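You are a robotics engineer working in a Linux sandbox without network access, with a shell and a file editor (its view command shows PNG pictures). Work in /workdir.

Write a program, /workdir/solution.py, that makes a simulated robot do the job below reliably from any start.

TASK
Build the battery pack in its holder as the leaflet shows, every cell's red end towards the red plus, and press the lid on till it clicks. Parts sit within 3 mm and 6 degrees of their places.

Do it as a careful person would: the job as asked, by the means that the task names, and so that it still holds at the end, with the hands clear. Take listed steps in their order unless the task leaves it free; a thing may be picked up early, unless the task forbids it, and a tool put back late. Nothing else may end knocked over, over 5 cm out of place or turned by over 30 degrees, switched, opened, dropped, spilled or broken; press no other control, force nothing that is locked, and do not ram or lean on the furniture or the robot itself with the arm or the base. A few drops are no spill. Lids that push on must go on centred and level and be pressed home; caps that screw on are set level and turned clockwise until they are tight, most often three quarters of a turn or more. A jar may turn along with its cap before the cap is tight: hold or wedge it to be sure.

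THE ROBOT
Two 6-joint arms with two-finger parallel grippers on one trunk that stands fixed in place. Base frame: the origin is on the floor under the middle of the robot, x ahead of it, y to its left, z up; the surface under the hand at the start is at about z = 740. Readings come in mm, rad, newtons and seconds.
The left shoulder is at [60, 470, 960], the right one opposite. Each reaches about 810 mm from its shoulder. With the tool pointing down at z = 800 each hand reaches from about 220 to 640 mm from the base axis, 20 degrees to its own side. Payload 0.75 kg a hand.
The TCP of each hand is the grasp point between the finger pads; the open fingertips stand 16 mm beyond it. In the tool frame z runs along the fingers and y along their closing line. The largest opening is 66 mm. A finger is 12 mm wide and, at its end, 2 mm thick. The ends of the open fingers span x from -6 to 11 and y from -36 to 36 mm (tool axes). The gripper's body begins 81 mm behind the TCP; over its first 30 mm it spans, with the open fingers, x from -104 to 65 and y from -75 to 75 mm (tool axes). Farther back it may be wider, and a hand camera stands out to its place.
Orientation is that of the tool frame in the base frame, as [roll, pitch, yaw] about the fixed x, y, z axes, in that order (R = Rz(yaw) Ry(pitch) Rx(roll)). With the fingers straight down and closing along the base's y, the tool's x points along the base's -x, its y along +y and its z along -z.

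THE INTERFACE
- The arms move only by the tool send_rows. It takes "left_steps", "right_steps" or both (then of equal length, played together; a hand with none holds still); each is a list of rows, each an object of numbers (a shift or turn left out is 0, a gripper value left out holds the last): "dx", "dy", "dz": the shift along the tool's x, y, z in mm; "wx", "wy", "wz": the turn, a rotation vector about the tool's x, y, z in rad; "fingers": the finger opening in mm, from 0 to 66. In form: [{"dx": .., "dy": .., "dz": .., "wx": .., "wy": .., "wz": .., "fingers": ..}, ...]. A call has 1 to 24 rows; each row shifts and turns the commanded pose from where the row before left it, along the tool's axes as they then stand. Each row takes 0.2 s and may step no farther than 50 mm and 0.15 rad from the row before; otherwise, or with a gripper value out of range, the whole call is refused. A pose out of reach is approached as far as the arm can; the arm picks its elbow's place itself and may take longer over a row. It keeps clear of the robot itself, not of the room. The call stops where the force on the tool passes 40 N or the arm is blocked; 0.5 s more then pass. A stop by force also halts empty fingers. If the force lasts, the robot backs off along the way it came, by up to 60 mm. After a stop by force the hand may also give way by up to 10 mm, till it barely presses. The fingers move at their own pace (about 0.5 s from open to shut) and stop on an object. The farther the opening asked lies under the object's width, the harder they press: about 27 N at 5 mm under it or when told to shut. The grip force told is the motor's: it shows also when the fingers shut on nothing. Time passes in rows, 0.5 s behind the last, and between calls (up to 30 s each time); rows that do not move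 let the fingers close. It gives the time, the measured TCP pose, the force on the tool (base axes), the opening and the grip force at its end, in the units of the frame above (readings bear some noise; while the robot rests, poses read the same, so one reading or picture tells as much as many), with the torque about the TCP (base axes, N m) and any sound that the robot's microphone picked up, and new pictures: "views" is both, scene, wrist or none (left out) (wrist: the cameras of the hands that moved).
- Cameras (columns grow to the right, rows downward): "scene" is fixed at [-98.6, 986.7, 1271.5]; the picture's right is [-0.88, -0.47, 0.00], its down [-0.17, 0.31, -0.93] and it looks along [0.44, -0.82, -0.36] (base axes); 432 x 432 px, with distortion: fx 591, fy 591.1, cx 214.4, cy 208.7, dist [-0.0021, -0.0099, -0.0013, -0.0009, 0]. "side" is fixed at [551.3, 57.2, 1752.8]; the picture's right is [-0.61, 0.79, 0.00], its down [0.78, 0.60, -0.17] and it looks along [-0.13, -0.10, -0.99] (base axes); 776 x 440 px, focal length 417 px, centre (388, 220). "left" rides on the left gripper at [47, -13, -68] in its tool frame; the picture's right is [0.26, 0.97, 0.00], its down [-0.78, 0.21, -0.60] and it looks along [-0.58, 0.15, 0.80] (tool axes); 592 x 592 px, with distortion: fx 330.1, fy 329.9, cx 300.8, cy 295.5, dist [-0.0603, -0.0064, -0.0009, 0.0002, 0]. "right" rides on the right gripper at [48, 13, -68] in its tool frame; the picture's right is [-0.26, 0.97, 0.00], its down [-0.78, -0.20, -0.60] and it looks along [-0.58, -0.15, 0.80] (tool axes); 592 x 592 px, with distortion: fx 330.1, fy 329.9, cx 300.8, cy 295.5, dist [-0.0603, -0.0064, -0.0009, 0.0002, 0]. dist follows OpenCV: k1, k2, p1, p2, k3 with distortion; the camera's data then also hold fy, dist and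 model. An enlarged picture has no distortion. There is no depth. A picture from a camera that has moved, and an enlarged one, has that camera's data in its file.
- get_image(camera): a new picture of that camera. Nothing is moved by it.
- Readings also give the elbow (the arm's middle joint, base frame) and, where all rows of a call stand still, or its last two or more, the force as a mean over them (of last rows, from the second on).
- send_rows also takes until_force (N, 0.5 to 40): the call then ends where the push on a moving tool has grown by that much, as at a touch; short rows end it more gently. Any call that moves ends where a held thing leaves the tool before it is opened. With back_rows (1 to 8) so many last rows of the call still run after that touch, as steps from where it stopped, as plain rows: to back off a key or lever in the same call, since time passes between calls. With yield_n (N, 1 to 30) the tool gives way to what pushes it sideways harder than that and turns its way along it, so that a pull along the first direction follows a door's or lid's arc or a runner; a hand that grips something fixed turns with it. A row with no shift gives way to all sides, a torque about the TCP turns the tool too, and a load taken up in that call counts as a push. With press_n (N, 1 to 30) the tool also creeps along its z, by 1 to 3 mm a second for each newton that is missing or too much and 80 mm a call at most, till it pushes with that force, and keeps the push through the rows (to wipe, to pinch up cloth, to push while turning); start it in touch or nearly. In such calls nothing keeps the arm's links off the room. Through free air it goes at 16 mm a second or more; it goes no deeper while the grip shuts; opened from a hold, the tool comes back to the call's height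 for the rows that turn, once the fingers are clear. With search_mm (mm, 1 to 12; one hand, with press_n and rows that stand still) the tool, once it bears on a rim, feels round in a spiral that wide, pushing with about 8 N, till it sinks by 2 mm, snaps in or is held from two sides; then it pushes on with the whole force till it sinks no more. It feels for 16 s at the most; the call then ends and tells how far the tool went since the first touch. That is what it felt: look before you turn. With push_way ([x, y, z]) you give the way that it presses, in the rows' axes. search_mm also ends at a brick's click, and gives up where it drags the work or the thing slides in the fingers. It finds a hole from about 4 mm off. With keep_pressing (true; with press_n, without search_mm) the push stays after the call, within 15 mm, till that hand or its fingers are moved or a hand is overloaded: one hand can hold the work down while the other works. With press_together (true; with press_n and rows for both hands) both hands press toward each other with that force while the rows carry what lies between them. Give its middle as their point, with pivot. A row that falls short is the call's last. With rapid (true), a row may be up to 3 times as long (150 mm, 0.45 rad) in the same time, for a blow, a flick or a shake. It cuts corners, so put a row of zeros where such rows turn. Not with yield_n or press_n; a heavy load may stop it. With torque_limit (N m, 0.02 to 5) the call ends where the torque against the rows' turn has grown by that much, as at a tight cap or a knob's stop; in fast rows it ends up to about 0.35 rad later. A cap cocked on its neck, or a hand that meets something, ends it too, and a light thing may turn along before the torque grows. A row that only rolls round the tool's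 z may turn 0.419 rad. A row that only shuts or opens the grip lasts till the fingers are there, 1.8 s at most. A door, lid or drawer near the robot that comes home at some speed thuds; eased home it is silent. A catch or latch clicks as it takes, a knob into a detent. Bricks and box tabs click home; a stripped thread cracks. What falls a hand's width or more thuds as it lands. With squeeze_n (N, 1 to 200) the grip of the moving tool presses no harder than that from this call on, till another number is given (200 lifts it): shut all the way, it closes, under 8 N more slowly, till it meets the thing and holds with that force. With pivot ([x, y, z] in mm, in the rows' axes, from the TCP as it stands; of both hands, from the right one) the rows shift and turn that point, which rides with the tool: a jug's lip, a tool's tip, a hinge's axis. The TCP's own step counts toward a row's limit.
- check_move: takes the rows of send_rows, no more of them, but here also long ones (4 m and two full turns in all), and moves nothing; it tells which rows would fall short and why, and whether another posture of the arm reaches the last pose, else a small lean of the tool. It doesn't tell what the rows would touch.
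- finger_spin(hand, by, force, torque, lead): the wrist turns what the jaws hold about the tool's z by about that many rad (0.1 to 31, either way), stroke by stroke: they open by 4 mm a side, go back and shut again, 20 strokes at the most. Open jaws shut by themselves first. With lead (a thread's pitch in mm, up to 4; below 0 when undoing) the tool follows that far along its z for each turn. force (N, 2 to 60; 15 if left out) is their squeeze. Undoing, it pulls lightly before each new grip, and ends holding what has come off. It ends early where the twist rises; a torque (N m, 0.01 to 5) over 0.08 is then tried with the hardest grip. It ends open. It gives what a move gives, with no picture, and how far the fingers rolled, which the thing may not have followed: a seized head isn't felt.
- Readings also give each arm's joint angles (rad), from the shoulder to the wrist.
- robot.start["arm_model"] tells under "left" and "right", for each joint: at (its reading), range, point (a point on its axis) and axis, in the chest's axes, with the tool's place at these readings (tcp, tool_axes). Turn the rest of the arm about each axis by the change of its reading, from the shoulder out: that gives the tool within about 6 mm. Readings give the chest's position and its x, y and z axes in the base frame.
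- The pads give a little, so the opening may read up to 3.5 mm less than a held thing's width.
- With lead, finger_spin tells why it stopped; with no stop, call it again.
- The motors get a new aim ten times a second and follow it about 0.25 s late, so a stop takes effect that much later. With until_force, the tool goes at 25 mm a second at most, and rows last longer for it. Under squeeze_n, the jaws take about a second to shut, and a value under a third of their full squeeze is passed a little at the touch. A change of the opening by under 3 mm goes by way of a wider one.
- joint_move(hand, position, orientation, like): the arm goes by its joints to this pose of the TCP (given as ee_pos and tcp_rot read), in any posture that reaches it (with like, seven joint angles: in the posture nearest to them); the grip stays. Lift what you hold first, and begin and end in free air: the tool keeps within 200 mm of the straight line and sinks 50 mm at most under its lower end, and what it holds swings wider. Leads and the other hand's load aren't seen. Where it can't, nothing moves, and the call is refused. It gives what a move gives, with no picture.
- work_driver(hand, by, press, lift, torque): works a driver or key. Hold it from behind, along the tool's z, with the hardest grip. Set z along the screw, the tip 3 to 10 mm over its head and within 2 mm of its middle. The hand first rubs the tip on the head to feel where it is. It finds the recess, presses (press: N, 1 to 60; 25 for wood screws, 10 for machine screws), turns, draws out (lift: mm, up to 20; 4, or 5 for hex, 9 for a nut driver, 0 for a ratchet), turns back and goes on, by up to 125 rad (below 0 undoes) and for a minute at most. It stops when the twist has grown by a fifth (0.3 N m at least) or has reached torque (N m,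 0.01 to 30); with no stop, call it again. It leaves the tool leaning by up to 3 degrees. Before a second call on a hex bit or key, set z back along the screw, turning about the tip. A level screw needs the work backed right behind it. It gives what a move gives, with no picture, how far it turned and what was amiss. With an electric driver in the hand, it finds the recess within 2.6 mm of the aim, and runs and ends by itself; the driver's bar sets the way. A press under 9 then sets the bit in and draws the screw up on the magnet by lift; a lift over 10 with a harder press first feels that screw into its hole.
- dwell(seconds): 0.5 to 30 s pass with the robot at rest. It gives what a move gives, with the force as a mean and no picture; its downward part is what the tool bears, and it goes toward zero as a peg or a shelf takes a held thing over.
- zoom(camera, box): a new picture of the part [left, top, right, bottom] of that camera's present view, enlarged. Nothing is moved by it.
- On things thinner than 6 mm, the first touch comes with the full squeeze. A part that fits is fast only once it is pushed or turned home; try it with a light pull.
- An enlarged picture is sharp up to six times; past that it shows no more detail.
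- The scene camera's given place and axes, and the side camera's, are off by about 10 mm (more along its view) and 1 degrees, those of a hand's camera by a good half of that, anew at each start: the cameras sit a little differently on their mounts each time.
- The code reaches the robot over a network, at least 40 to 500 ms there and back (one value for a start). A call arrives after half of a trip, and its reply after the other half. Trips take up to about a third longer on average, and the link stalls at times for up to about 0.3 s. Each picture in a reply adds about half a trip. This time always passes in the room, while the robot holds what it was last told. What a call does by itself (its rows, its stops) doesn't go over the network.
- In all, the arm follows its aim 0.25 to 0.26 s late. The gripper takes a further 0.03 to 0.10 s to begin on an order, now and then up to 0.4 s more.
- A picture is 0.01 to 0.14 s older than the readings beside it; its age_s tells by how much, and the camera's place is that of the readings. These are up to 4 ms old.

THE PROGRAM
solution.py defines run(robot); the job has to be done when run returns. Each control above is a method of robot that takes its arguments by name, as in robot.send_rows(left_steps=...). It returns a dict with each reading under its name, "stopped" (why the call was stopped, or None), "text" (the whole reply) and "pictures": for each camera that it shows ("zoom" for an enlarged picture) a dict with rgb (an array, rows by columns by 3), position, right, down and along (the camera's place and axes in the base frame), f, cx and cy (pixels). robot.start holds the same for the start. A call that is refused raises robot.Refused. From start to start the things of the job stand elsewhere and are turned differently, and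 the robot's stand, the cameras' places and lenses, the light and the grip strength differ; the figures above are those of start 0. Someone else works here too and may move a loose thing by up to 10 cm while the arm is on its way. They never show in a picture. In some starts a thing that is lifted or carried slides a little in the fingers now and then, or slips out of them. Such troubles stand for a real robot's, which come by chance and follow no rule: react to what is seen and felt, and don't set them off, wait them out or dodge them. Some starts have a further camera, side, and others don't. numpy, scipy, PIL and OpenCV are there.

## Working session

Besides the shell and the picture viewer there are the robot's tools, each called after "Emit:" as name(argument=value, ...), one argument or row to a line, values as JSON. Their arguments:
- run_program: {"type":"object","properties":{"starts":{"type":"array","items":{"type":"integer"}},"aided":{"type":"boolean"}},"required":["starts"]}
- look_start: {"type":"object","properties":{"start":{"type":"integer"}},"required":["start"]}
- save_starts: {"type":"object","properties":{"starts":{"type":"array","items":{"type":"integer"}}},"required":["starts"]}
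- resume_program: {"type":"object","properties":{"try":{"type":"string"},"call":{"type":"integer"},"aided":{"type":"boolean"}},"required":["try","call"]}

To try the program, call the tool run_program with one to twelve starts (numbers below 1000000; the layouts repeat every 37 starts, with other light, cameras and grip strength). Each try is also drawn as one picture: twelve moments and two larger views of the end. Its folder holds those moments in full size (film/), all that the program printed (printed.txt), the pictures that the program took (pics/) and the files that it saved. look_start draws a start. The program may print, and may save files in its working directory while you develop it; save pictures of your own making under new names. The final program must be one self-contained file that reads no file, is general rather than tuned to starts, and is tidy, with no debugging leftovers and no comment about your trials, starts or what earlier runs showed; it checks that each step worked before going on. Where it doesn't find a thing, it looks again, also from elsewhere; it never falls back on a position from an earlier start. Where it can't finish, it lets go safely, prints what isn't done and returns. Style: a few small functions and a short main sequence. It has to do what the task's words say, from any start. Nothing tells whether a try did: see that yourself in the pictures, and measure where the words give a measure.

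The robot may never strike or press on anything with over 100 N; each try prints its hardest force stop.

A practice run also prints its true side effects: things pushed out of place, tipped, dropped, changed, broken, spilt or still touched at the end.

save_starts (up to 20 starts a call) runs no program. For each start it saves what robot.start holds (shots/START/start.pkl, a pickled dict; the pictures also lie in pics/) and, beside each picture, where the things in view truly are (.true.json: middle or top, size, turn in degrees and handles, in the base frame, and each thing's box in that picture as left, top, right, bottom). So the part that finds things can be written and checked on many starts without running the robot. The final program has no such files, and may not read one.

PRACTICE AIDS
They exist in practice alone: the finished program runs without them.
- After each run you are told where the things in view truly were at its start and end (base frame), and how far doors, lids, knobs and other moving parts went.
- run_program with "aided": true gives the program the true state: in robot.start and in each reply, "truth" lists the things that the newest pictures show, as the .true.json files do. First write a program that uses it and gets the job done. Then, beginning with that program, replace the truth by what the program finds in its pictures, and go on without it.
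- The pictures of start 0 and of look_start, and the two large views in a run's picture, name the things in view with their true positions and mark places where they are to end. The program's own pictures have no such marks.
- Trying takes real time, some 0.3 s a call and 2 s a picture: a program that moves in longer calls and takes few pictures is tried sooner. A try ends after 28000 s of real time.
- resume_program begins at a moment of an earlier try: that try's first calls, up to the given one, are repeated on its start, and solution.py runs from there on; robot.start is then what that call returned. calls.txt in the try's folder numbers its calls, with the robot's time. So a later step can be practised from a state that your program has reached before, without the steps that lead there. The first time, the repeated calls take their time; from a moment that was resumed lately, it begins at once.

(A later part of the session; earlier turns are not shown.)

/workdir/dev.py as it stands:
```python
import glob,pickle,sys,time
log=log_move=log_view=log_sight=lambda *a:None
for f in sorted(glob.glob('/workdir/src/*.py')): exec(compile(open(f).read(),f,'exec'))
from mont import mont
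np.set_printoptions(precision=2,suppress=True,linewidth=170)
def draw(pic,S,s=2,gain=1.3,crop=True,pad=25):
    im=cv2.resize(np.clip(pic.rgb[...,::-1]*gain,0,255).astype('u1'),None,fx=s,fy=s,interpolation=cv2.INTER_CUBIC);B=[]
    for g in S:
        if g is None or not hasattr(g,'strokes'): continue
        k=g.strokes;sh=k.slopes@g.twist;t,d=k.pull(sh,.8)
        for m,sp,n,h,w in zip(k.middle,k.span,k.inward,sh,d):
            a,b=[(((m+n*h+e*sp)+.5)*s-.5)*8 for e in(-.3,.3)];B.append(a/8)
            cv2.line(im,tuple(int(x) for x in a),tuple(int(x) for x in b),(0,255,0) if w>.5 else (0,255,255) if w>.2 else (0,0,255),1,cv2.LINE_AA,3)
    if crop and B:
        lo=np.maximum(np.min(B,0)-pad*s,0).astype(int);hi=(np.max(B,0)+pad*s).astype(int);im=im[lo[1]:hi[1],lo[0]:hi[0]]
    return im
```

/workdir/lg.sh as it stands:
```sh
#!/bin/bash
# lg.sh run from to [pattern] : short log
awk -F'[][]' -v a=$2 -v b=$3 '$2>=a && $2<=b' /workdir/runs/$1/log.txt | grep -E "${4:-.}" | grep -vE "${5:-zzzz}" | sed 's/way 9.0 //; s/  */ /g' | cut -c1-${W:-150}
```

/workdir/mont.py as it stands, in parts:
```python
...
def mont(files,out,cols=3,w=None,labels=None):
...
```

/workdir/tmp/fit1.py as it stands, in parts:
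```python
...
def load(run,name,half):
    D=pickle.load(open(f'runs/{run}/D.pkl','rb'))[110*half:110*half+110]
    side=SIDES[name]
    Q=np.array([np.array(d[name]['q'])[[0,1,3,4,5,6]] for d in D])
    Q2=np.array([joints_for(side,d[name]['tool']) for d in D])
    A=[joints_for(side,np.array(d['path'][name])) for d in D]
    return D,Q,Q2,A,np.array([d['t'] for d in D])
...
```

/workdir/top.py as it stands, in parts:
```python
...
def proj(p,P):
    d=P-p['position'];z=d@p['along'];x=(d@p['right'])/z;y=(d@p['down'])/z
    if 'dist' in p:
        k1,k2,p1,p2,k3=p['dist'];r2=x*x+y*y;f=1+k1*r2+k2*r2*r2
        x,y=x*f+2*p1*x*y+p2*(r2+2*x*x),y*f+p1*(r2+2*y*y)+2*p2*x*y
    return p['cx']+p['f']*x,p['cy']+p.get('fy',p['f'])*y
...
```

View /workdir/tmp/m.png

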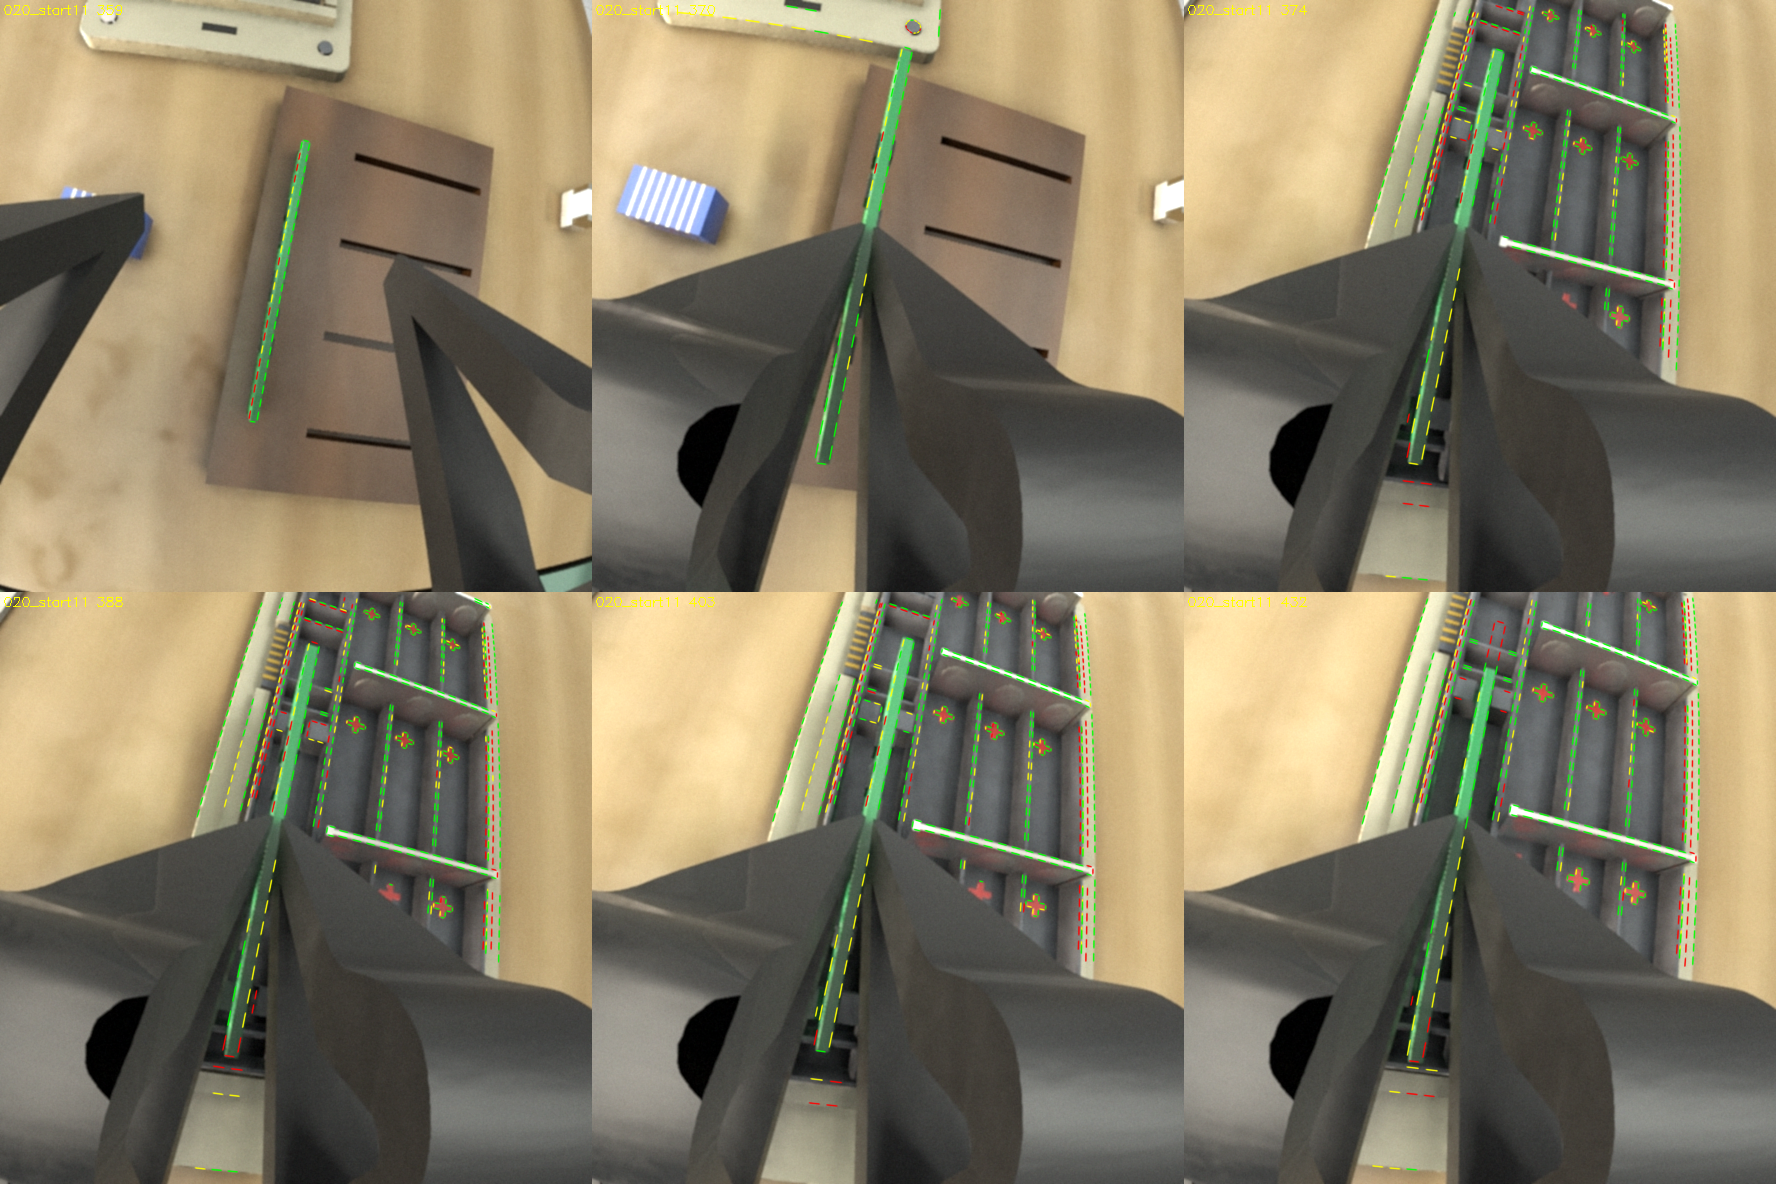

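```bash
cd /workdir && W=140 ./lg.sh 020_start0 521 720 "board|PLAN|down|above|rest|TEXT|LOST|shifted|easiest" | head -50; echo; W=200 ./lg.sh 020_start6 516 560 . "see plate|NOT plate|holder|see cell|NOT cell" | head -60
```

```text
[521] rest plate True [ 0.34 -0.35 0.04 0.21 0.21 -0.07]
[521] PLAN board 3.56 left at (513.3 252.7 755.0 | 0.0 0.0 -88.9) grip (-11.9 0.0 15.4 | 0.0 35.0 180.0) direct True
[526] see board 0.76/46 (513.5 253.8 755.0 | -0.0 0.1 -88.8) [-1.01 0.26 -0.03 -0. 0.06 0.08]
[533] grasp board 2.0 (-12.0 0.0 14.2 | 0.0 35.2 180.0) was (-12.0 -0.6 14.2 | 0.3 35.2 -179.9)
[536] see board 0.68/21 (511.6 254.1 789.9 | 0.4 -0.7 -88.7) [ 0.65 -0.07 0.35 0.33 -1.09 0.16]
[536] easiest 2.9 (547.0 33.4 760.4 | 3.7 -0.1 -90.3)
[538] see board 0.71/21 (542.9 36.0 783.5 | 3.2 0.4 -90.5) [ 0.07 -0.04 0.04 0.23 0. -0.01]
[540] see board 0.74/21 (549.6 35.5 780.8 | 4.0 0.1 -90.0) [ 0.07 -0.01 -0.03 0.16 0.06 0.01]
[549] above [ 0.26 -0.06 2.23 0.2 0. 0.68]
[550] down 8.0 [-0.04 0.18 1.36 0.91 -0.53 0.66]
[554] see board 0.66/21 (545.5 37.0 774.4 | 3.5 -0.1 -90.5) [ 0.07 -0.01 0.03 0.1 -0.08 -0.02]
[560] above [ 0.17 0.58 1.95 -0.11 0.03 -0. ]
[561] down 8.0 [ 0.75 1.23 1.3 0.54 -0.77 0.19]
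[565] see board 0.69/21 (545.8 33.0 779.8 | 3.9 -0.1 -90.2) [ 0.04 -0. -0.02 0.1 0.07 -0.02]
[570] above [-0.54 0.27 2.18 0.31 -0.19 -0.31]
[571] down 8.0 [ 1.08 1.19 1.43 0.58 -0.59 -0.05]
[575] see board 0.64/21 (544.9 37.2 777.2 | 3.5 0.1 -90.4) [ 0.07 -0. 0.01 0.08 -0.02 -0.02]
[578] above [-0.14 -0.28 2.35 0.19 -0.17 -0.27]
[579] down 8.0 [ 1.01 1.21 1.57 0.54 -0.68 -0.12]
[583] see board 0.73/21 (547.2 32.7 782.2 | 4.4 -0.3 -90.5) [-0.02 -0. -0.07 0.11 0.25 -0.02]
[590] above [ 0.41 0.32 2.94 0.31 -0.06 -0.39]
[591] down 8.0 [ 1.41 2.4 1.78 0.66 -0.35 -0.46]
[595] see board 0.63/21 (542.6 36.7 774.9 | 3.7 0.4 -90.3) [-0.02 -0. -0.01 0.04 0.12 -0.01]
[598] above [ 1.19 -1.11 0.14 -0.49 0.7 -0.36]
[602] see board 0.70/21 (544.0 33.5 775.4 | 3.4 0.3 -90.4) [ 0.04 -0. 0.02 0.03 0.02 0. ]
[604] above [ 0.05 0.72 2.6 -0.67 0.5 -0.44]
[605] down 8.0 [ 2.83 2.67 1.22 0.15 -0.36 0.03]
[609] see board 0.70/21 (546.3 38.0 778.6 | 4.0 -0.1 -90.4) [ 0.08 -0. 0.01 0.08 -0.05 -0.03]
[613] above [ 0.01 0.52 2.31 -0.11 0.2 -0.3 ]
[614] down 8.0 [ 1.91 2.67 1.53 0.51 -0.43 -0.11]
[616] easiest 3.61 (378.4 75.0 749.0 | 0.0 0.0 -100.0)
[618] see board 0.78/21 (376.7 75.6 768.1 | 0.3 0.3 -100.2) [-0.01 -0.02 0.13 0.1 0.25 0. ]
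[627] see board 0.73/47 (380.2 74.6 749.1 | 0.6 0.6 -99.5) [-0.4 -1.47 0.14 0.61 0.57 0.49]
[627] rest board True [-0.32 -1.05 0.06 0.63 0.51 0.49]
[627] PLAN board 3.51 left at (380.6 74.5 749.1 | 0.6 0.5 -99.5) grip (-11.9 0.0 15.4 | 0.0 35.0 180.0) direct True
[630] see board 0.88/47 (381.0 75.0 749.5 | 0.6 0.6 -99.5) [-0.62 0.32 0.42 -0.03 0.06 -0.02]
[636] grasp board 2.0 (-11.2 0.0 14.1 | 0.0 34.9 180.0) was (-11.2 -0.5 14.1 | -0.4 34.9 179.8)
[639] shifted 0.71 0.78
[639] see board 0.78/21 (378.4 76.2 784.6 | 1.2 0.3 -99.1) [ 0.63 -0.15 1.49 0.42 -0.38 0.31]
[639] easiest 4.16 (547.1 34.7 760.3 | -0.4 -0.1 -90.1)
[641] see board 0.64/21 (541.8 38.0 781.9 | -1.4 0.2 -90.2) [ 0.32 0. -0.48 0.06 -0.13 -0.09]
[643] see board 0.65/21 (548.8 34.1 780.1 | 0.2 -0.2 -90.4) [ 0.36 -0.02 -0.45 0.16 0.1 -0.1 ]
[650] above [ 0.47 0.09 2.11 0.5 -0.41 0.06]
[651] down 8.0 [ 0.67 0.52 2.12 0.59 -0.41 0.01]
[655] see board 0.74/21 (548.6 34.4 787.1 | 0.8 0.2 -90.3) [ 0.3 -0.03 -0.44 0.16 0.64 -0.09]
[664] above [ 0.07 -0.3 1.59 0.65 -0.41 0.3 ]
[665] down 8.0 [ 1.31 1.02 1.67 0.93 -0.47 0.45]
[669] see board 0.71/21 (548.2 33.1 781.5 | 0.3 0.3 -90.0) [ 0.23 -0.01 -0.36 0.07 0.81 -0.09]
[674] above [-0.46 -0.14 1.58 0.27 0.41 0.06]
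[675] down 8.0 [ 0.86 1.11 1.37 0.73 0.02 -0.02]

[516] view left tool (514.3 122.2 814.3 | -180.0 -20.6 -89.1) open 65.5
[516] see shell 0.48/293 (505.2 43.5 748.6 | -0.0 0.1 -89.3) [0.36 0.2 0.02 0.04 0.04 0.11]
[516] NOT board 0.31/42 (537.1 84.1 759.7 | 0.5 0.4 -89.2) [-0.02 0.14 0.05 0.05 0.01 -0.02]
[516] NOT connector 0.00/0 (539.5 -2.7 760.5 | 0.0 -0.6 90.7) [ 0. 0. 0. -0. 0. 0.]
[516] NOT cutout 0.00/0 (539.3 -44.7 760.8 | 2.1 -1.1 -89.4) [-0. 0. 0. 0. -0. 0.]
[516] shifted 0.59 0.65
[516] rest cell True [ 0.22 -0.35 1.57 0.62 -0.93 0.21]
[516] CHECKPOINT cell real 1081 cpu 83
[516] PLAN cell 5.44 right at (484.0 -172.7 755.0 | -0.0 0.0 -80.9) grip (21.2 0.0 8.1 | 0.0 42.0 0.0) direct True
[517] F l t848 miss -1 16 12 6 -13 2 | lag 3 17 3 9 -18 6 | F [10. -3. 2.] step -257 -1178 960 -363 385 -1965 
[518] F r t853 miss 4 -20 -1 3 -3 9 | lag 1 -26 8 0 3 13 | F [-14. -5. 12.] step 25 1094 -605 921 -390 1141 
[520] view right tool (490.8 -188.9 809.3 | 179.0 -42.3 99.4) open 65.9
[522] TEXT ['stops so far: 1, the hardest at 40 N', 'stopped in row 6 (right hand): the force on the tool passed its limit at 40 N (the readings are from after the stop); the commanded pose is now the
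[522] F r t857 miss 6 -71 -8 -22 11 109 | lag 0 0 0 0 0 0 | F [-1. -1. 2.] step -6 77 -6 32 -22 -67 
[522] square [-26.88 -9.76 23.86 2.07 -0.15 -2.25]
[523] TEXT ['stops so far: 2, the hardest at 40 N', 'stopped in row 10 (right hand): the force on the tool passed its limit at 40 N (the readings are from after the stop); the commanded pose is now th
[523] F r t860 miss 3 -72 -6 -8 7 104 | lag 0 0 0 0 0 0 | F [3. 1. 4.] step -6 71 8 22 -11 -109 
[523] square [-28.25 -11.25 24.41 2.56 -0.67 -2.56]
[524] TEXT ['stops so far: 3, the hardest at 40 N', 'stopped in row 10 (right hand): the force on the tool passed its limit at 40 N (the readings are from after the stop); the commanded pose is now th
[524] F r t863 miss 4 -75 1 -7 10 85 | lag 0 0 0 0 0 0 | F [-0. 1. 2.] step -3 72 6 8 -7 -104 
[524] square [-28.12 -9.57 24.42 2.33 -0.73 -1.67]
[525] TEXT ['stops so far: 4, the hardest at 40 N', 'stopped in row 10 (right hand): the force on the tool passed its limit at 40 N (the readings are from after the stop); the commanded pose is now th
[525] F r t865 miss 3 -74 -2 -3 7 94 | lag 0 0 0 0 0 0 | F [3. 1. 3.] step -4 75 -1 7 -10 -85 
[525] square [-28.48 -11.13 24.52 2.63 -0.84 -2.27]
[526] TEXT ['stops so far: 5, the hardest at 40 N', 'stopped in row 9 (right hand): the force on the tool passed its limit at 40 N (the readings are from after the stop); the commanded pose is now the
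[526] F r t868 miss 4 -78 8 -7 7 69 | lag 0 0 0 0 0 0 | F [0. 2. 3.] step -2 74 3 3 -7 -94 
[527] TEXT ['stops so far: 5, the hardest at 40 N']
[527] S r t869 miss 1 -8 3 1 -4 -27 | lag 4 11 -5 -2 0 -23 | F [11. 7. 2.] step 0 0 22 3 0 -8 [2.53 1.45 1.29]
[528] TEXT ['stops so far: 5, the hardest at 40 N']
[528] S r t870 miss 6 -4 -1 0 2 0 | lag 9 13 -8 -3 3 4 | F [12. 7. -1.] step -6 0 9 1 0 0 [ 4.35 -0.87 -0.63]
[529] TEXT ['stops so far: 5, the hardest at 40 N']
[529] S r t870 miss 7 -3 1 1 -2 2 | lag 10 12 -6 -1 0 6 | F [10. 8. -1.] step -8 0 5 0 0 -7 [ 3.51 -1.8 -0.86]
[530] TEXT ['stops so far: 5, the hardest at 40 N']
[530] S r t871 miss 0 -10 -1 -3 1 15 | lag 3 -16 7 -6 5 19 | F [-13. -0. 9.] step -5 11 -6 4 0 -11 [ 3.38 1.01 -2.9 ]
[531] TEXT ['stops so far: 5, the hardest at 40 N']
[531] S r t872 miss -3 -5 -2 0 1 5 | lag 0 -11 5 -3 6 9 | F [-10. 2. 16.] step 0 7 -1 3 -2 -9 [ 1.78 2.6 -2.44]
[532] TEXT ['stops so far: 5, the hardest at 40 N']
[532] S r t873 miss 0 -3 -4 3 -3 -9 | lag 3 7 -11 0 2 -5 | F [12. 8. 7.] step 0 0 10 3 -3 -8 [ 1.86 2.19 -2.62]
[533] TEXT ['stops so far: 5, the hardest at 40 N']
[533] S r t874 miss 1 -3 -3 1 -4 -7 | lag -2 15 -11 -1 1 -11 | F [14. 6. 5.] step 0 0 8 0 -1 0 [ 1.91 1.7 -2.44]
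[534] TEXT ['stops so far: 5, the hardest at 40 N']
[534] S r t875 miss 1 -4 0 1 -2 -15 | lag 0 13 -8 -2 3 -15 | F [15. 8. 5.] step 0 0 7 1 -1 0 [ 1.91 0.4 -2.31]
[535] TEXT ['stops so far: 5, the hardest at 40 N']
[535] S r t876 miss 3 -3 1 1 0 -12 | lag 6 22 -6 4 -3 -16 | F [14. 10. 0.] step -3 0 5 0 0 10 [ 1.85 -1.15 -2.49]
[536] TEXT ['stops so far: 5, the hardest at 40 N']
[536] S r t877 miss 3 1 -2 -1 4 -3 | lag 6 22 -5 1 -1 -7 | F [14. 10. 0.] step -4 0 1 -2 1 4 [ 1.72 -1.68 -2.63]
[537] TEXT ['stops so far: 5, the hardest at 40 N']
[537] S r t878 miss -2 -4 -3 -3 3 28 | lag 0 -10 5 -6 8 33 | F [-12. -1. 14.] step 0 10 -6 7 -4 -8 [ 1.32 1.31 -2.75]
[538] TEXT ['stops so far: 5, the hardest at 40 N']
[538] S r t879 miss 0 -2 -3 3 0 2 | lag -1 10 -10 1 4 6 | F [10. 8. 10.] step 0 0 7 3 -3 -11 [ 1.55 1.21 -3.03]
[539] TEXT ['stops so far: 5, the hardest at 40 N']
[539] S r t880 miss 0 -2 -2 2 -1 -9 | lag -2 14 -10 0 4 -5 | F [13. 8. 10.] step 0 0 6 0 0 -1 [ 1.32 0.68 -2.98]
[540] TEXT ['stops so far: 5, the hardest at 40 N']
[540] S r t880 miss 1 -6 4 3 -3 -17 | lag -1 11 -3 0 2 -13 | F [15. 10. 7.] step 0 0 5 0 -2 0 [ 1.5 -1.14 -3.07]
[541] TEXT ['stops so far: 5, the hardest at 40 N']
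[541] grasp cell 0.0 (22.0 0.0 54.3 | 0.0 42.8 0.0) was (22.0 -1.4 54.3 | 5.1 42.7 3.1)
[542] TEXT ['stops so far: 5, the hardest at 40 N']
[542] F r t883 miss -11 17 10 2 4 5 | lag -12 55 6 5 -1 0 | F [13. 5. -8.] step 0 -30 0 -19 17 32 
[543] TEXT ['stops so far: 5, the hardest at 40 N']
[543] F r t885 miss -14 21 -1 -4 13 14 | lag -17 56 8 -1 8 10 | F [-0. -0. -8.] step 11 -58 -15 -28 22 41 
```

```bash
cd /workdir && ls runs/020_start6 | grep -v "^v[0-9]" | head -30; ls runs/020_start6/film | head -14; grep -E "^\[98\] (holder|cell)" runs/020_start6/log.txt; ls shots/6/pics
```

```text
calls.txt
ck127.pkl
ck160.pkl
ck209.pkl
ck248.pkl
ck330.pkl
ck363.pkl
ck407.pkl
ck457.pkl
ck516.pkl
ck98.pkl
film
film.png
log.txt
moves.pkl
pics
printed.txt
sights.pkl
solution.py
00_0s.png
01_49s.png
02_101s.png
03_153s.png
04_219s.png
05_306s.png
06_379s.png
07_520s.png
08_714s.png
09_895s.png
10_1047s.png
11_1174s.png
[98] holder True False (504.7 45.4 739.7 | 0.0 0.0 -89.4) 
[98] cell True False (459.5 -260.6 755.0 | 0.0 0.0 98.9) 
[98] cell True False (597.0 -154.0 755.1 | 0.0 0.0 -80.7) 
[98] cell True False (446.5 -178.0 755.0 | -0.0 0.0 -81.0) 
[98] cell True False (497.0 -255.0 755.0 | -0.0 0.0 -81.0) 
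[98] cell True False (483.9 -172.0 755.0 | -0.0 0.0 -80.8) 
[98] cell True False (534.5 -249.1 755.0 | 0.0 0.0 -80.3) 
[98] cell True False (572.4 -243.2 755.0 | -0.0 0.0 -80.8) 
[98] cell True False (559.1 -159.9 755.0 | 0.0 0.0 98.9) 
[98] cell True False (521.4 -165.8 755.0 | -0.0 0.0 99.0) 
000_left.json
000_left.png
000_left.true.json
000_right.json
000_right.png
000_right.true.json
000_scene.json
000_scene.png
000_scene.true.json
000_side.json
000_side.png
000_side.true.json
```

```bash
cd /workdir && python - <<'E'
import cv2,numpy as np
a=[cv2.resize(cv2.imread(f),(700,700)) for f in ('runs/020_start6/film/09_895s.png','runs/020_start6/v520.png')]
print(cv2.imread('runs/020_start6/film/09_895s.png').shape)
cv2.imwrite('tmp/m.png',np.hstack(a))
E
python -c "
import json;d=json.load(open('/workdir/shots/6/pics/000_side.true.json'));print(str(d)[:1500])"
```

```text
(400, 640, 3)
{'time_s': 0.0, 'things': [{'name': 'grey pack shell', 'centre': [357.0, 49.0, 746.0], 'size': [216.0, 98.0, 13.0], 'yaw': -99.0, 'tilt': 0, 'foot_top_z': [740.0, 753.0], 'box': [367, 270, 449, 354]}, {'name': 'nickel contact plate', 'centre': [425.0, 365.0, 755.0], 'size': [3.0, 62.0, 18.0], 'yaw': -81.0, 'tilt': 0, 'foot_top_z': [746.0, 764.0], 'box': [254, 368, 281, 394]}, {'name': 'nickel contact plate', 'centre': [431.0, 325.0, 755.0], 'size': [3.0, 62.0, 18.0], 'yaw': -81.0, 'tilt': 0, 'foot_top_z': [746.0, 764.0], 'box': [271, 351, 297, 377]}, {'name': 'nickel contact plate', 'centre': [438.0, 286.0, 755.0], 'size': [3.0, 62.0, 18.0], 'yaw': -81.0, 'tilt': 0, 'foot_top_z': [746.0, 764.0], 'box': [287, 334, 313, 360]}, {'name': 'nickel contact plate', 'centre': [444.0, 246.0, 755.0], 'size': [3.0, 62.0, 18.0], 'yaw': -81.0, 'tilt': 0, 'foot_top_z': [746.0, 764.0], 'box': [303, 318,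 328, 343]}, {'name': 'green guard board', 'centre': [489.0, 314.0, 755.0], 'size': [110.0, 3.0, 18.0], 'yaw': -81.0, 'tilt': 0, 'foot_top_z': [746.0, 764.0], 'box': [247, 311, 293, 359]}, {'name': 'blue pack connector', 'centre': [617.0, 203.0, 749.0], 'size': [30.0, 18.0, 18.0], 'yaw': 62.0, 'tilt': 0, 'foot_top_z': [740.0, 758.0], 'box': [273, 241, 291, 255]}, {'name': 'white thermal cutout', 'centre': [539.0, 230.0, 748.0], 'size': [20.0, 10.0, 17.0], 'yaw': -115.0, 'tilt': 0, 'foot_top_z': [740.0, 757.0], 'box': [287, 282, 300, 292]}, {'name': 'lithium cell', 'centre': [446.0, -181.0, 755
```

View /workdir/tmp/m.png

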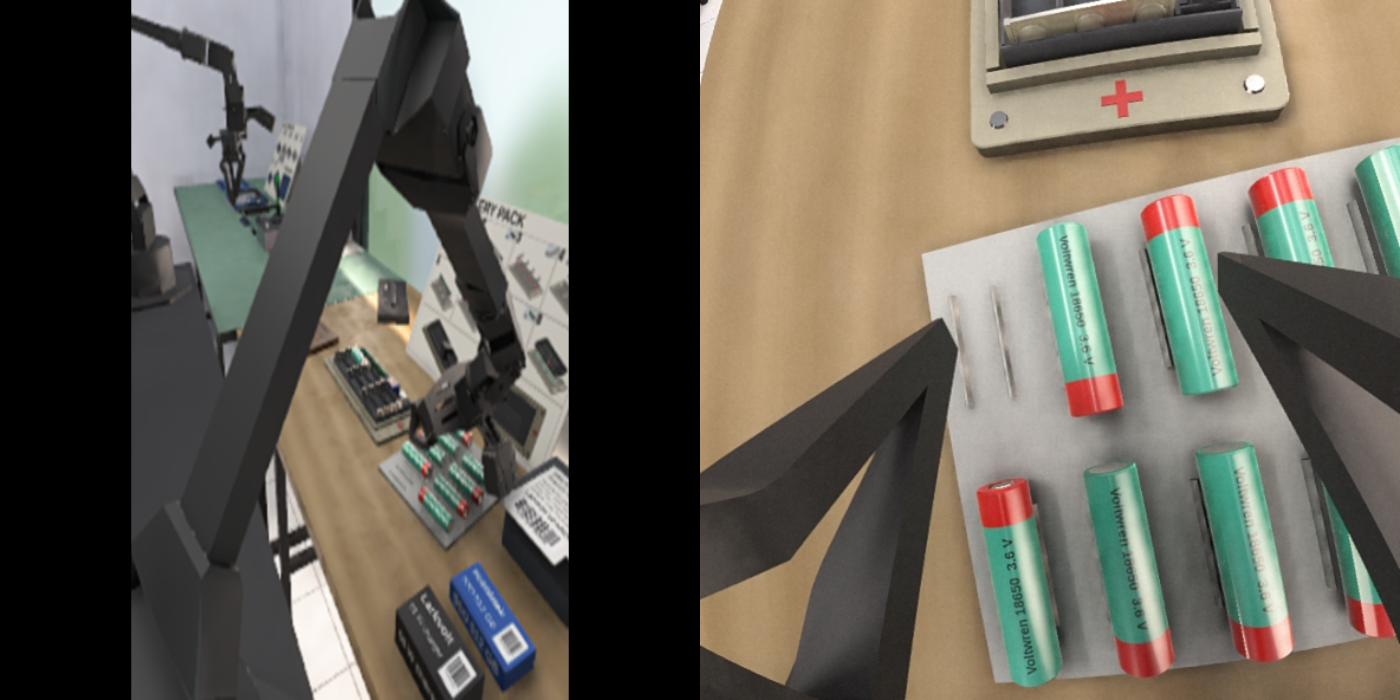

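```bash
cd /workdir && cat lays.py | head -40; ls shots | wc -l; ls shots/*/pics/000_side.png | wc -l; cat shots/6/pics/000_side.json; ls *.py | tr '\n' ' '
```

```text
import os; os.environ['OMP_NUM_THREADS']=os.environ['OPENBLAS_NUM_THREADS']='1'
from dev import *
class R: start=pickle.load(open('/workdir/shots/0/start.pkl','rb'))
LAY=pickle.load(open('/workdir/lay.pkl','rb'))
KIND={'shell':'shell','plate':'plate','board':'board','connector':'connector','cutout':'cutout','cell':'cell'}
def layout(s):
    L=LAY[s]; w=World(R); hx,hy=L['holder']; w.holder.local=pose(hx+5,hy,740,-90*DEG); w.holder.known=True
    cells=[]
    for t in L['things']:
        kind=t['name'].split()[-1]
        if kind not in KIND: continue
        th=next(x for x in w.things if x.kind==kind and not x.known); x,y,z=t['centre']
        th.put(None,pose(x,y,740+REST[kind],(t['yaw']+90*(kind=='plate'))*DEG),0); th.known=True
        if kind=='cell': cells.append(th)
    if len(cells)==8:
        th=w.things[-1]; th.put(None,cells[6].local.copy(),0); th.local[:3,3]+=(cells[6].local[:3,3]-cells[0].local[:3,3])/3; th.known=True
    if L['lid']: w.lid.put(None,pose(*L['lid'][:2],740,L['lid'][2]*DEG),0); w.lid.known=True
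    return w
37
37
{"position": [205.5, 261.1, 1736.5], "right": [-0.6292, -0.7772, 0.0], "down": [-0.7165, 0.5801, -0.3875], "along": [0.3012, -0.2438, -0.9219], "f": 541.5, "cx": 388.0, "cy": 220.0, "age_s": 0.116}a15.py a16.py a17.py ba.py ba2.py ba3.py ba3x.py ba4.py cal1.py cmp.py crop.py dev.py devlog.py e1.py ex.py geo.py gfit.py kin.py lay.py lays.py lfit.py m1.py m2.py m3.py m4.py m5.py mock.py mock2.py mont.py orth.py plant.py sec.py show.py solution.py sub.py t.py t10.py t2.py t3.py t4.py t5.py t6.py t7.py t8.py t9.py top.py tp2.py tplan.py tri.py tsim.py 
```

```bash
cd /workdir && cat top.py; cat mont.py; cat dev.py | head -30
```

```text
import pickle,numpy as np,cv2
from mont import mont
def proj(p,P):
    d=P-p['position'];z=d@p['along'];x=(d@p['right'])/z;y=(d@p['down'])/z
    if 'dist' in p:
        k1,k2,p1,p2,k3=p['dist'];r2=x*x+y*y;f=1+k1*r2+k2*r2*r2
        x,y=x*f+2*p1*x*y+p2*(r2+2*x*x),y*f+p1*(r2+2*y*y)+2*p2*x*y
    return p['cx']+p['f']*x,p['cy']+p.get('fy',p['f'])*y
if __name__=='__main__':
  ims=[]
  for s in range(37):
    st=pickle.load(open(f'shots/{s}/start.pkl','rb'));p=st['pictures']['side']
    X,Y=np.meshgrid(np.arange(850,200,-2.),np.arange(560,-500,-2.),indexing='ij')
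    u,v=proj(p,np.stack([X,Y,X*0+748],-1))
    im=cv2.remap(p['rgb'][...,::-1].copy(),u.astype('f4'),v.astype('f4'),cv2.INTER_CUBIC)
    for sy in(470,-470):
        cv2.circle(im,(int((560-sy)/2),int((850-60)/2)),300,(0,255,255),1)
    for x in range(300,850,100): cv2.line(im,(0,(850-x)//2),(8,(850-x)//2),(255,255,255))
    ims.append(im)
  mont(ims[:20],'tmp/m.png',4,labels=[str(i) for i in range(20)])
  mont(ims[20:],'tmp/m2.png',4,labels=[str(i) for i in range(20,37)])
import sys,cv2,numpy as np
def mont(files,out,cols=3,w=None,labels=None):
    ims=[cv2.imread(f) if isinstance(f,str) else f for f in files]
    if w: ims=[cv2.resize(i,(w,int(i.shape[0]*w/i.shape[1])),interpolation=cv2.INTER_AREA if w<i.shape[1] else cv2.INTER_CUBIC) for i in ims]
    H=max(i.shape[0] for i in ims);W=max(i.shape[1] for i in ims)
    rows=(len(ims)+cols-1)//cols
    M=np.zeros((rows*H,cols*W,3),np.uint8)
    for k,i in enumerate(ims):
        i=i.copy()
        lab=labels[k] if labels else (files[k][-34:] if isinstance(files[k],str) else str(k))
        cv2.putText(i,lab,(3,14),0,0.45,(0,255,255),1)
        M[k//cols*H:k//cols*H+i.shape[0],k%cols*W:k%cols*W+i.shape[1]]=i
    cv2.imwrite(out,M)
if __name__=='__main__':
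    mont(sys.argv[4:],sys.argv[1],int(sys.argv[2]),int(sys.argv[3]) or None)
import glob,pickle,sys,time
log=log_move=log_view=log_sight=lambda *a:None
for f in sorted(glob.glob('/workdir/src/*.py')): exec(compile(open(f).read(),f,'exec'))
from mont import mont
np.set_printoptions(precision=2,suppress=True,linewidth=170)
def draw(pic,S,s=2,gain=1.3,crop=True,pad=25):
    im=cv2.resize(np.clip(pic.rgb[...,::-1]*gain,0,255).astype('u1'),None,fx=s,fy=s,interpolation=cv2.INTER_CUBIC);B=[]
    for g in S:
        if g is None or not hasattr(g,'strokes'): continue
        k=g.strokes;sh=k.slopes@g.twist;t,d=k.pull(sh,.8)
        for m,sp,n,h,w in zip(k.middle,k.span,k.inward,sh,d):
            a,b=[(((m+n*h+e*sp)+.5)*s-.5)*8 for e in(-.3,.3)];B.append(a/8)
            cv2.line(im,tuple(int(x) for x in a),tuple(int(x) for x in b),(0,255,0) if w>.5 else (0,255,255) if w>.2 else (0,0,255),1,cv2.LINE_AA,3)
    if crop and B:
        lo=np.maximum(np.min(B,0)-pad*s,0).astype(int);hi=(np.max(B,0)+pad*s).astype(int);im=im[lo[1]:hi[1],lo[0]:hi[0]]
    return im
```

```bash
cd /workdir && cat > t11.py <<'E'
import pickle,numpy as np,cv2
from mont import mont
from top import proj
LAY=pickle.load(open('lay.pkl','rb'))
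ims=[]
for s in range(37):
    st=pickle.load(open(f'shots/{s}/start.pkl','rb'));p=st['pictures']['side']
    hx,hy=LAY[s]['holder']
    X,Y=np.meshgrid(np.arange(hx+260,hx-260,-2.),np.arange(hy-100,hy-560,-2.),indexing='ij')
    u,v=proj(p,np.stack([X,Y,X*0+760],-1))
    im=cv2.remap(p['rgb'][...,::-1].copy(),u.astype('f4'),v.astype('f4'),cv2.INTER_CUBIC)
    for a in(340,390): cv2.line(im,((a-100)//2,0),((a-100)//2,260),(0,255,255))
    ims.append(im)
mont(ims,'tmp/m.png',8,labels=[str(i) for i in range(37)])
E
python t11.py && echo ok
```

```text
ok
```

View /workdir/tmp/m.png

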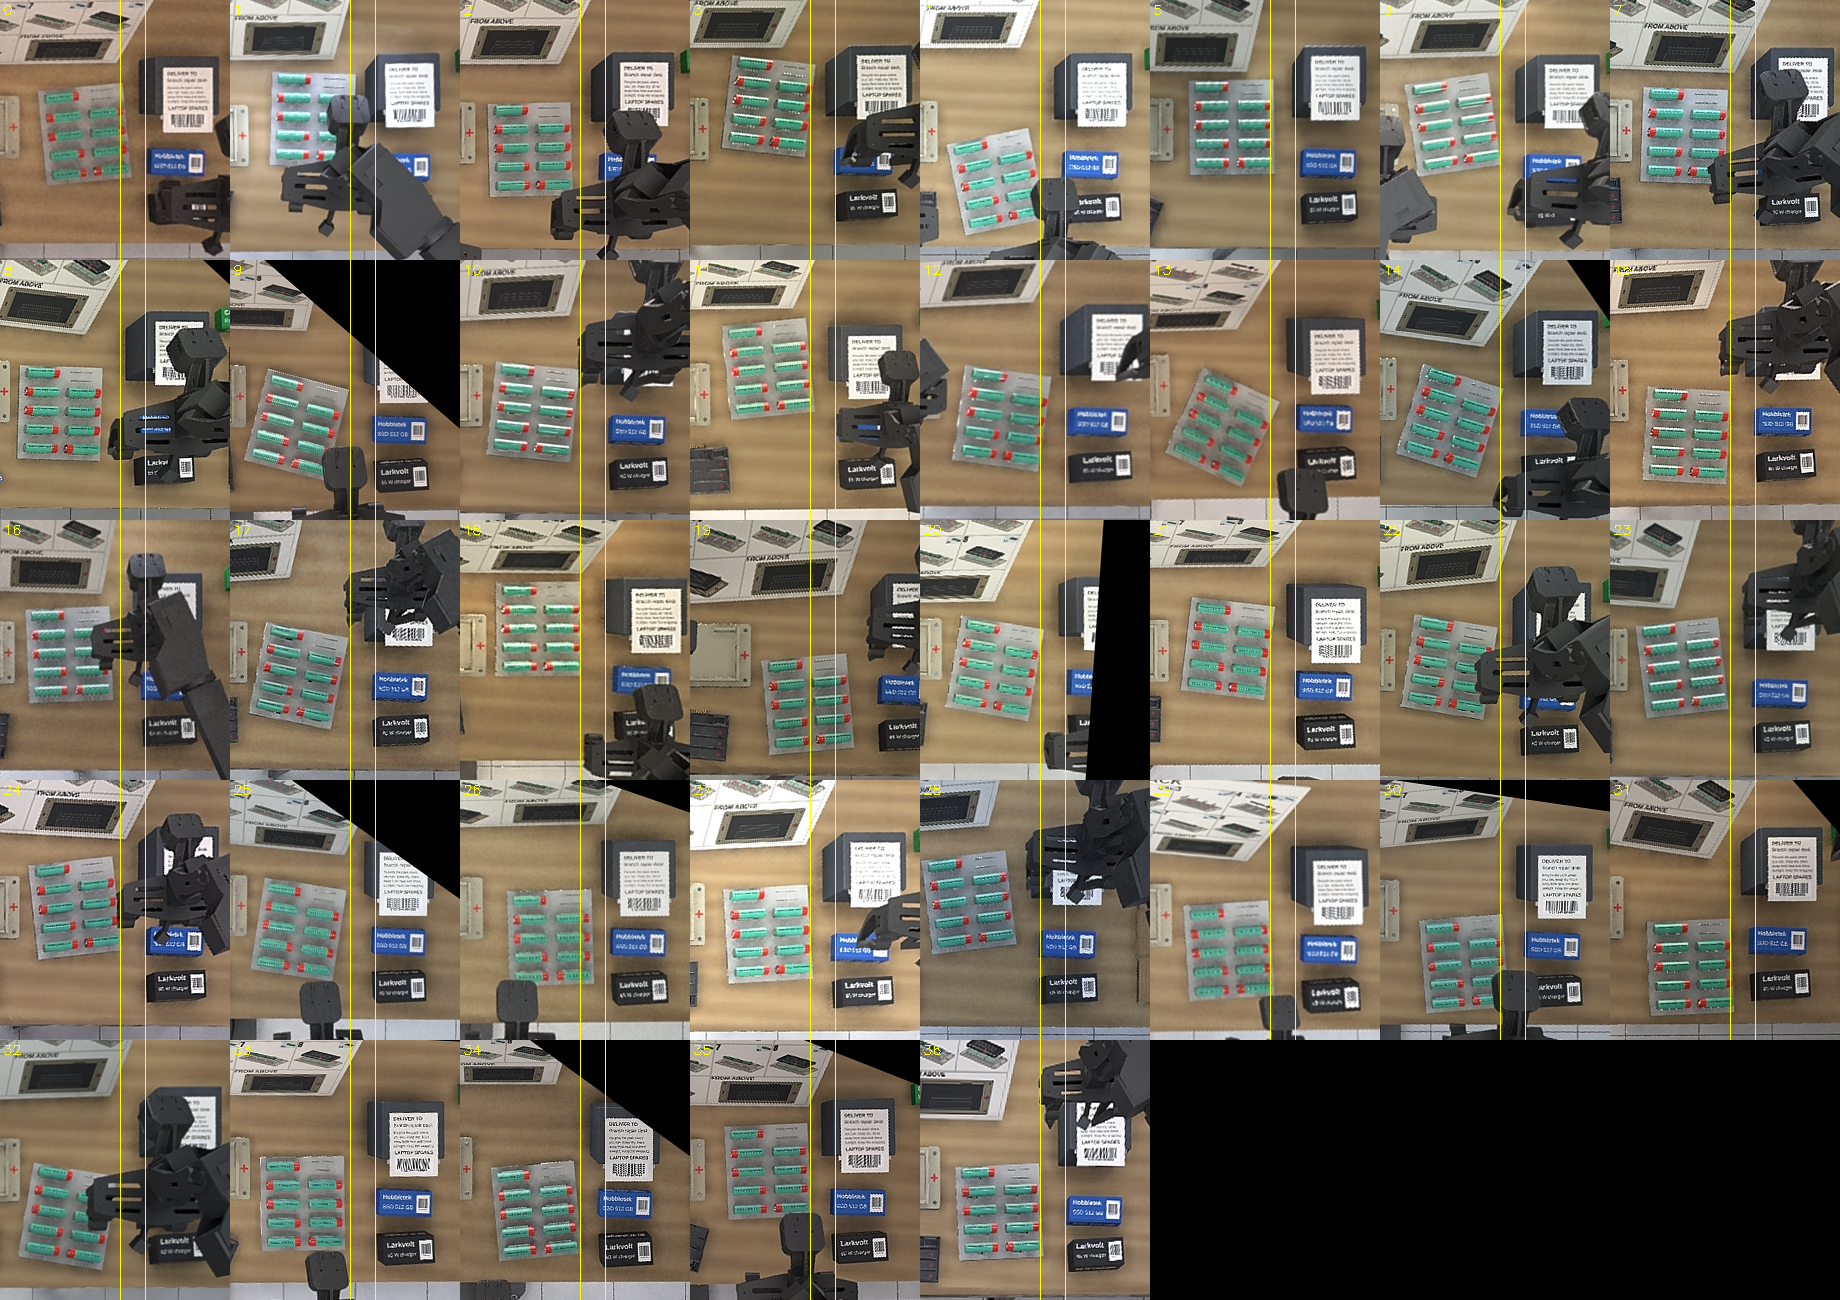

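```bash
cd /workdir && W=170 ./lg.sh 020_start33 652 800 "PLAN|down|above|rest|stopped|LOST|shifted|easiest|grasp|square|view" | head -40; echo; W=170 ./lg.sh 020_start4 307 400 . "see plate|NOT plate|holder|shell|board" | head -50
```

```text
[652] view right tool (545.5 -10.1 819.7 | 170.9 -28.6 94.5) open 65.9
[652] rest cell True [ 0.82 -0.5 0.39 -0.22 0.34 0.14]
[652] PLAN cell 3.32 right at (484.1 -265.5 755.0 | 0.0 0.0 90.3) grip (8.8 0.0 10.6 | 0.0 21.0 0.0) direct True
[656] view right tool (482.6 -259.1 796.0 | -179.8 -20.9 -90.3) open 65.9
[656] shifted 0.23 0.64
[658] square [ 0.33 -0.64 -2.86 0.07 0.11 -0.12]
[667] grasp cell 19.7 (9.2 0.0 12.2 | 0.0 21.2 0.0) was (9.2 -1.3 12.2 | -0.3 21.2 -0.2)
[670] view right tool (472.7 -260.8 788.6 | 179.5 -21.6 -88.7) open 19.7
[670] shifted 0.43 0.79
[670] easiest 6.97 (545.1 -60.9 769.8 | 8.0 -0.1 -90.2)
[673] view right tool (542.3 -74.1 801.9 | 171.8 -30.1 94.9) open 19.5
[675] view right tool (546.2 -71.7 796.5 | 170.9 -30.6 95.5) open 19.5
[675] square [-0.08 -1.52 -0.19 -0.06 -0.12 -0.25]
[689] above [ 0.05 1.16 5.67 1.63 1.62 -0.69]
[690] down 8.5 [-2.09 3.76 5.21 2.08 2.09 -0.6 ]
[693] LOST cell (545.5 -63.3 785.1 | 8.2 -0.6 -89.9)
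[696] view right tool (509.1 -104.1 914.2 | 164.7 -14.1 103.8) open 65.9
[698] view right tool (429.4 -92.2 979.2 | 179.9 -14.3 100.2) open 65.9
[702] view left tool (514.2 251.0 978.4 | -164.3 -14.6 -144.2) open 65.9
[704] view left tool (398.2 192.1 981.4 | 179.6 -14.9 -159.6) open 65.9
[706] view left tool (638.2 235.7 962.6 | -162.7 -28.8 -68.6) open 65.9
[708] view left tool (541.1 30.1 954.7 | -149.2 -12.6 -107.7) open 65.9
[710] view left tool (605.1 320.0 975.4 | -164.8 -15.0 -63.4) open 65.9
[712] view left tool (439.3 341.3 978.4 | 179.9 -15.1 -60.1) open 65.9
[714] view left tool (678.1 257.1 943.6 | -146.4 -25.8 -76.0) open 65.9
[718] view right tool (506.7 -385.3 978.0 | 163.8 -14.6 124.2) open 65.9
[718] PLAN cell 3.79 right at (522.2 -265.2 755.0 | 0.0 0.0 90.3) grip (8.8 0.0 10.6 | 0.0 21.0 0.0) direct True
[722] view right tool (520.9 -257.0 804.2 | -179.7 -21.0 -89.9) open 65.9
[722] LOST cell (522.2 -265.2 755.0 | 0.0 0.0 90.3)
[725] view right tool (510.8 -235.3 923.5 | 180.0 -15.2 -79.8) open 65.9
[727] view right tool (514.6 -398.0 919.2 | 179.8 -14.6 -100.1) open 65.9
[727] PLAN cell 4.38 right at (484.3 -350.3 755.0 | -0.0 0.0 -89.6) grip (10.7 -0.0 12.9 | 0.0 -21.0 180.0) direct True
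[730] view right tool (483.1 -362.7 802.7 | 179.7 21.2 -89.5) open 65.9
[730] LOST cell (484.3 -350.3 755.0 | -0.0 0.0 -89.6)
[733] view right tool (455.2 -337.8 918.1 | 179.7 -14.8 -40.2) open 65.9
[733] PLAN cell 3.28 right at (471.7 -387.0 752.2 | 0.0 0.0 133.8) grip (18.4 0.0 10.0 | 0.0 28.0 0.0) direct True
[736] view right tool (459.9 -374.8 798.5 | -179.6 -28.5 -46.3) open 65.9
[738] square [-0.77 0.86 0.58 -0.27 -0.15 0.01]
[743] grasp cell 17.0 (18.6 0.0 9.5 | 0.0 28.2 0.0) was (18.6 1.0 9.5 | -0.1 28.2 0.4)
[746] view right tool (455.5 -375.7 795.1 | 180.0 -28.1 -45.7) open 17.0

[307] view left tool (592.4 138.0 818.1 | -173.8 -34.4 -93.5) open 65.5
[307] PLAN connector 11.66 left at (664.6 133.0 749.0 | 0.2 0.0 -83.7) grip (-8.9 -7.7 18.2 | -24.0 32.6 166.5) direct True
[308] F l t559 miss -1 -1 13 3 -4 -5 | lag -1 -3 4 1 1 -1 | F [ 6. -2. 3.] step 0 89 -87 -44 -275 -35 
[310] view left tool (652.0 142.1 796.8 | -156.3 -32.4 -96.9) open 65.5
[310] see connector 0.78/21 (664.6 137.0 750.4 | 0.2 0.0 -85.8) [-4.03 0.44 1.41 -0. -0.02 -2.16]
[312] F l t564 miss -1 7 -11 1 9 -1 | lag 2 6 -2 -2 3 3 | F [-24. 8. 5.] step -14 49 -34 51 2 -88 
[312] square [ 0.54 -0.36 -1.1 0.29 -0.11 -0.09]
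[313] S l t565 miss 0 3 -7 -1 2 2 | lag 1 2 0 -4 3 6 | F [-22. 8. 6.] step 0 6 -3 1 0 0 [ 0.62 -0.87 -0.09]
[314] S l t566 miss 0 2 -1 0 -1 1 | lag 1 1 5 -3 4 5 | F [-22. 8. 6.] step 0 5 -1 3 -1 -5 [-0.04 0.36 1.1 ]
[315] S l t567 miss 0 -1 0 3 0 -2 | lag 1 -2 6 0 4 2 | F [-13. 5. 5.] step 0 4 -1 2 -2 -3 [ 1.2 -0.68 -0.16]
[316] grasp connector 0.0 (-8.1 0.0 21.3 | 0.0 35.1 180.0) was (-8.1 -5.2 20.7 | -23.9 32.7 166.7)
[317] F l t570 miss 1 -17 17 -8 -8 8 | lag 2 36 8 -5 -13 4 | F [23. -9. -8.] step 0 -28 7 -14 17 18 
[318] F l t571 miss 0 -11 1 -15 2 16 | lag 1 41 9 -12 -3 12 | F [-4. 1. -6.] step 0 -19 -13 -12 34 19 
[318] LOST connector (667.9 138.1 790.7 | 20.3 0.2 -85.3)
[320] F l t575 miss 0 6 5 5 -3 -7 | lag 3 44 -4 8 -8 -12 | F [19. -6. -4.] step -50 -370 348 -139 85 188 
[321] view left tool (612.1 208.3 897.6 | -163.3 -28.7 -88.4) open 65.8
[321] see connector 0.83/13 way 1.0 (704.5 139.9 748.9 | 0.0 -0.0 -92.3) 
[321] NOT connector 0.34/8 way 1.0 (591.9 216.3 749.0 | 0.0 -0.0 0.1) 
[321] NOT connector 0.15/5 way 1.0 (570.3 219.6 749.0 | -0.0 -0.0 -15.5) 
[321] PLAN connector inf left at (704.5 139.9 748.9 | 0.0 -0.0 -92.5) grip (-15.9 0.0 19.1 | 0.0 -49.0 0.0) direct True
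[321] Traceback (most recent call last):
[321] left offset [ 5. -6. 4. 1. -39. 28.] sd [1. 1.1 1.4 0.7 0.6 2.2] mount [-0.35 -2.25 -2.81 0.15 -0.76 -0.42] sd [0.16 0.13 0.17 0.04 0.08 0.07]
[321] right offset [-11. 1. -4. 1. 15. -25.] sd [0.6 2. 3.2 1. 1.1 2.4] mount [-0.99 5.75 1.4 -0.47 -0.33 0.05] sd [0.17 0.15 0.16 0.06 0.08 0.07]
[321] lid True False (654.6 443.1 740.8 | 0.5 0.1 73.8) 
[321] connector True False (704.5 139.9 748.9 | 0.0 -0.0 -92.5) 
[321] cutout True False (686.0 215.6 748.5 | 0.0 -0.0 -45.4) 
[321] plate True True (549.6 190.3 760.4 | -0.8 0.1 0.0) (-103.4 -10.5 11.6 | -0.9 0.1 90.2)
[321] plate True True (548.1 -16.9 760.1 | 0.1 -0.5 -0.3) (103.7 -11.2 11.6 | 0.0 -0.5 89.9)
[321] plate True True (548.8 121.1 760.1 | -0.2 -0.1 -0.1) (-34.3 -11.1 11.4 | -0.3 -0.2 90.1)
[321] plate True True (549.2 51.9 760.1 | 0.4 -0.0 -0.1) (34.9 -10.4 11.4 | 0.4 -0.1 90.1)
[321] cell True False (449.0 -131.9 755.1 | -0.0 0.1 101.4) 
[321] cell True False (486.4 -124.5 755.1 | 0.0 0.1 101.5) 
[321] cell True False (411.8 -139.9 755.1 | -0.0 0.0 -78.8) 
[321] cell True False (374.2 -147.4 755.0 | -0.0 0.0 -79.0) 
[321] cell True False (388.9 -230.7 755.0 | 0.0 0.0 101.3) 
[321] cell True False (426.1 -223.6 754.9 | -0.0 0.0 -78.7) 
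[321] cell True False (521.4 -118.7 755.1 | 0.0 0.1 -78.7) 
[321] cell True False (463.6 -216.1 755.1 | 0.0 -0.0 -78.6) 
[321] cell True False (500.6 -208.6 754.9 | -0.0 0.0 -78.3) 
```

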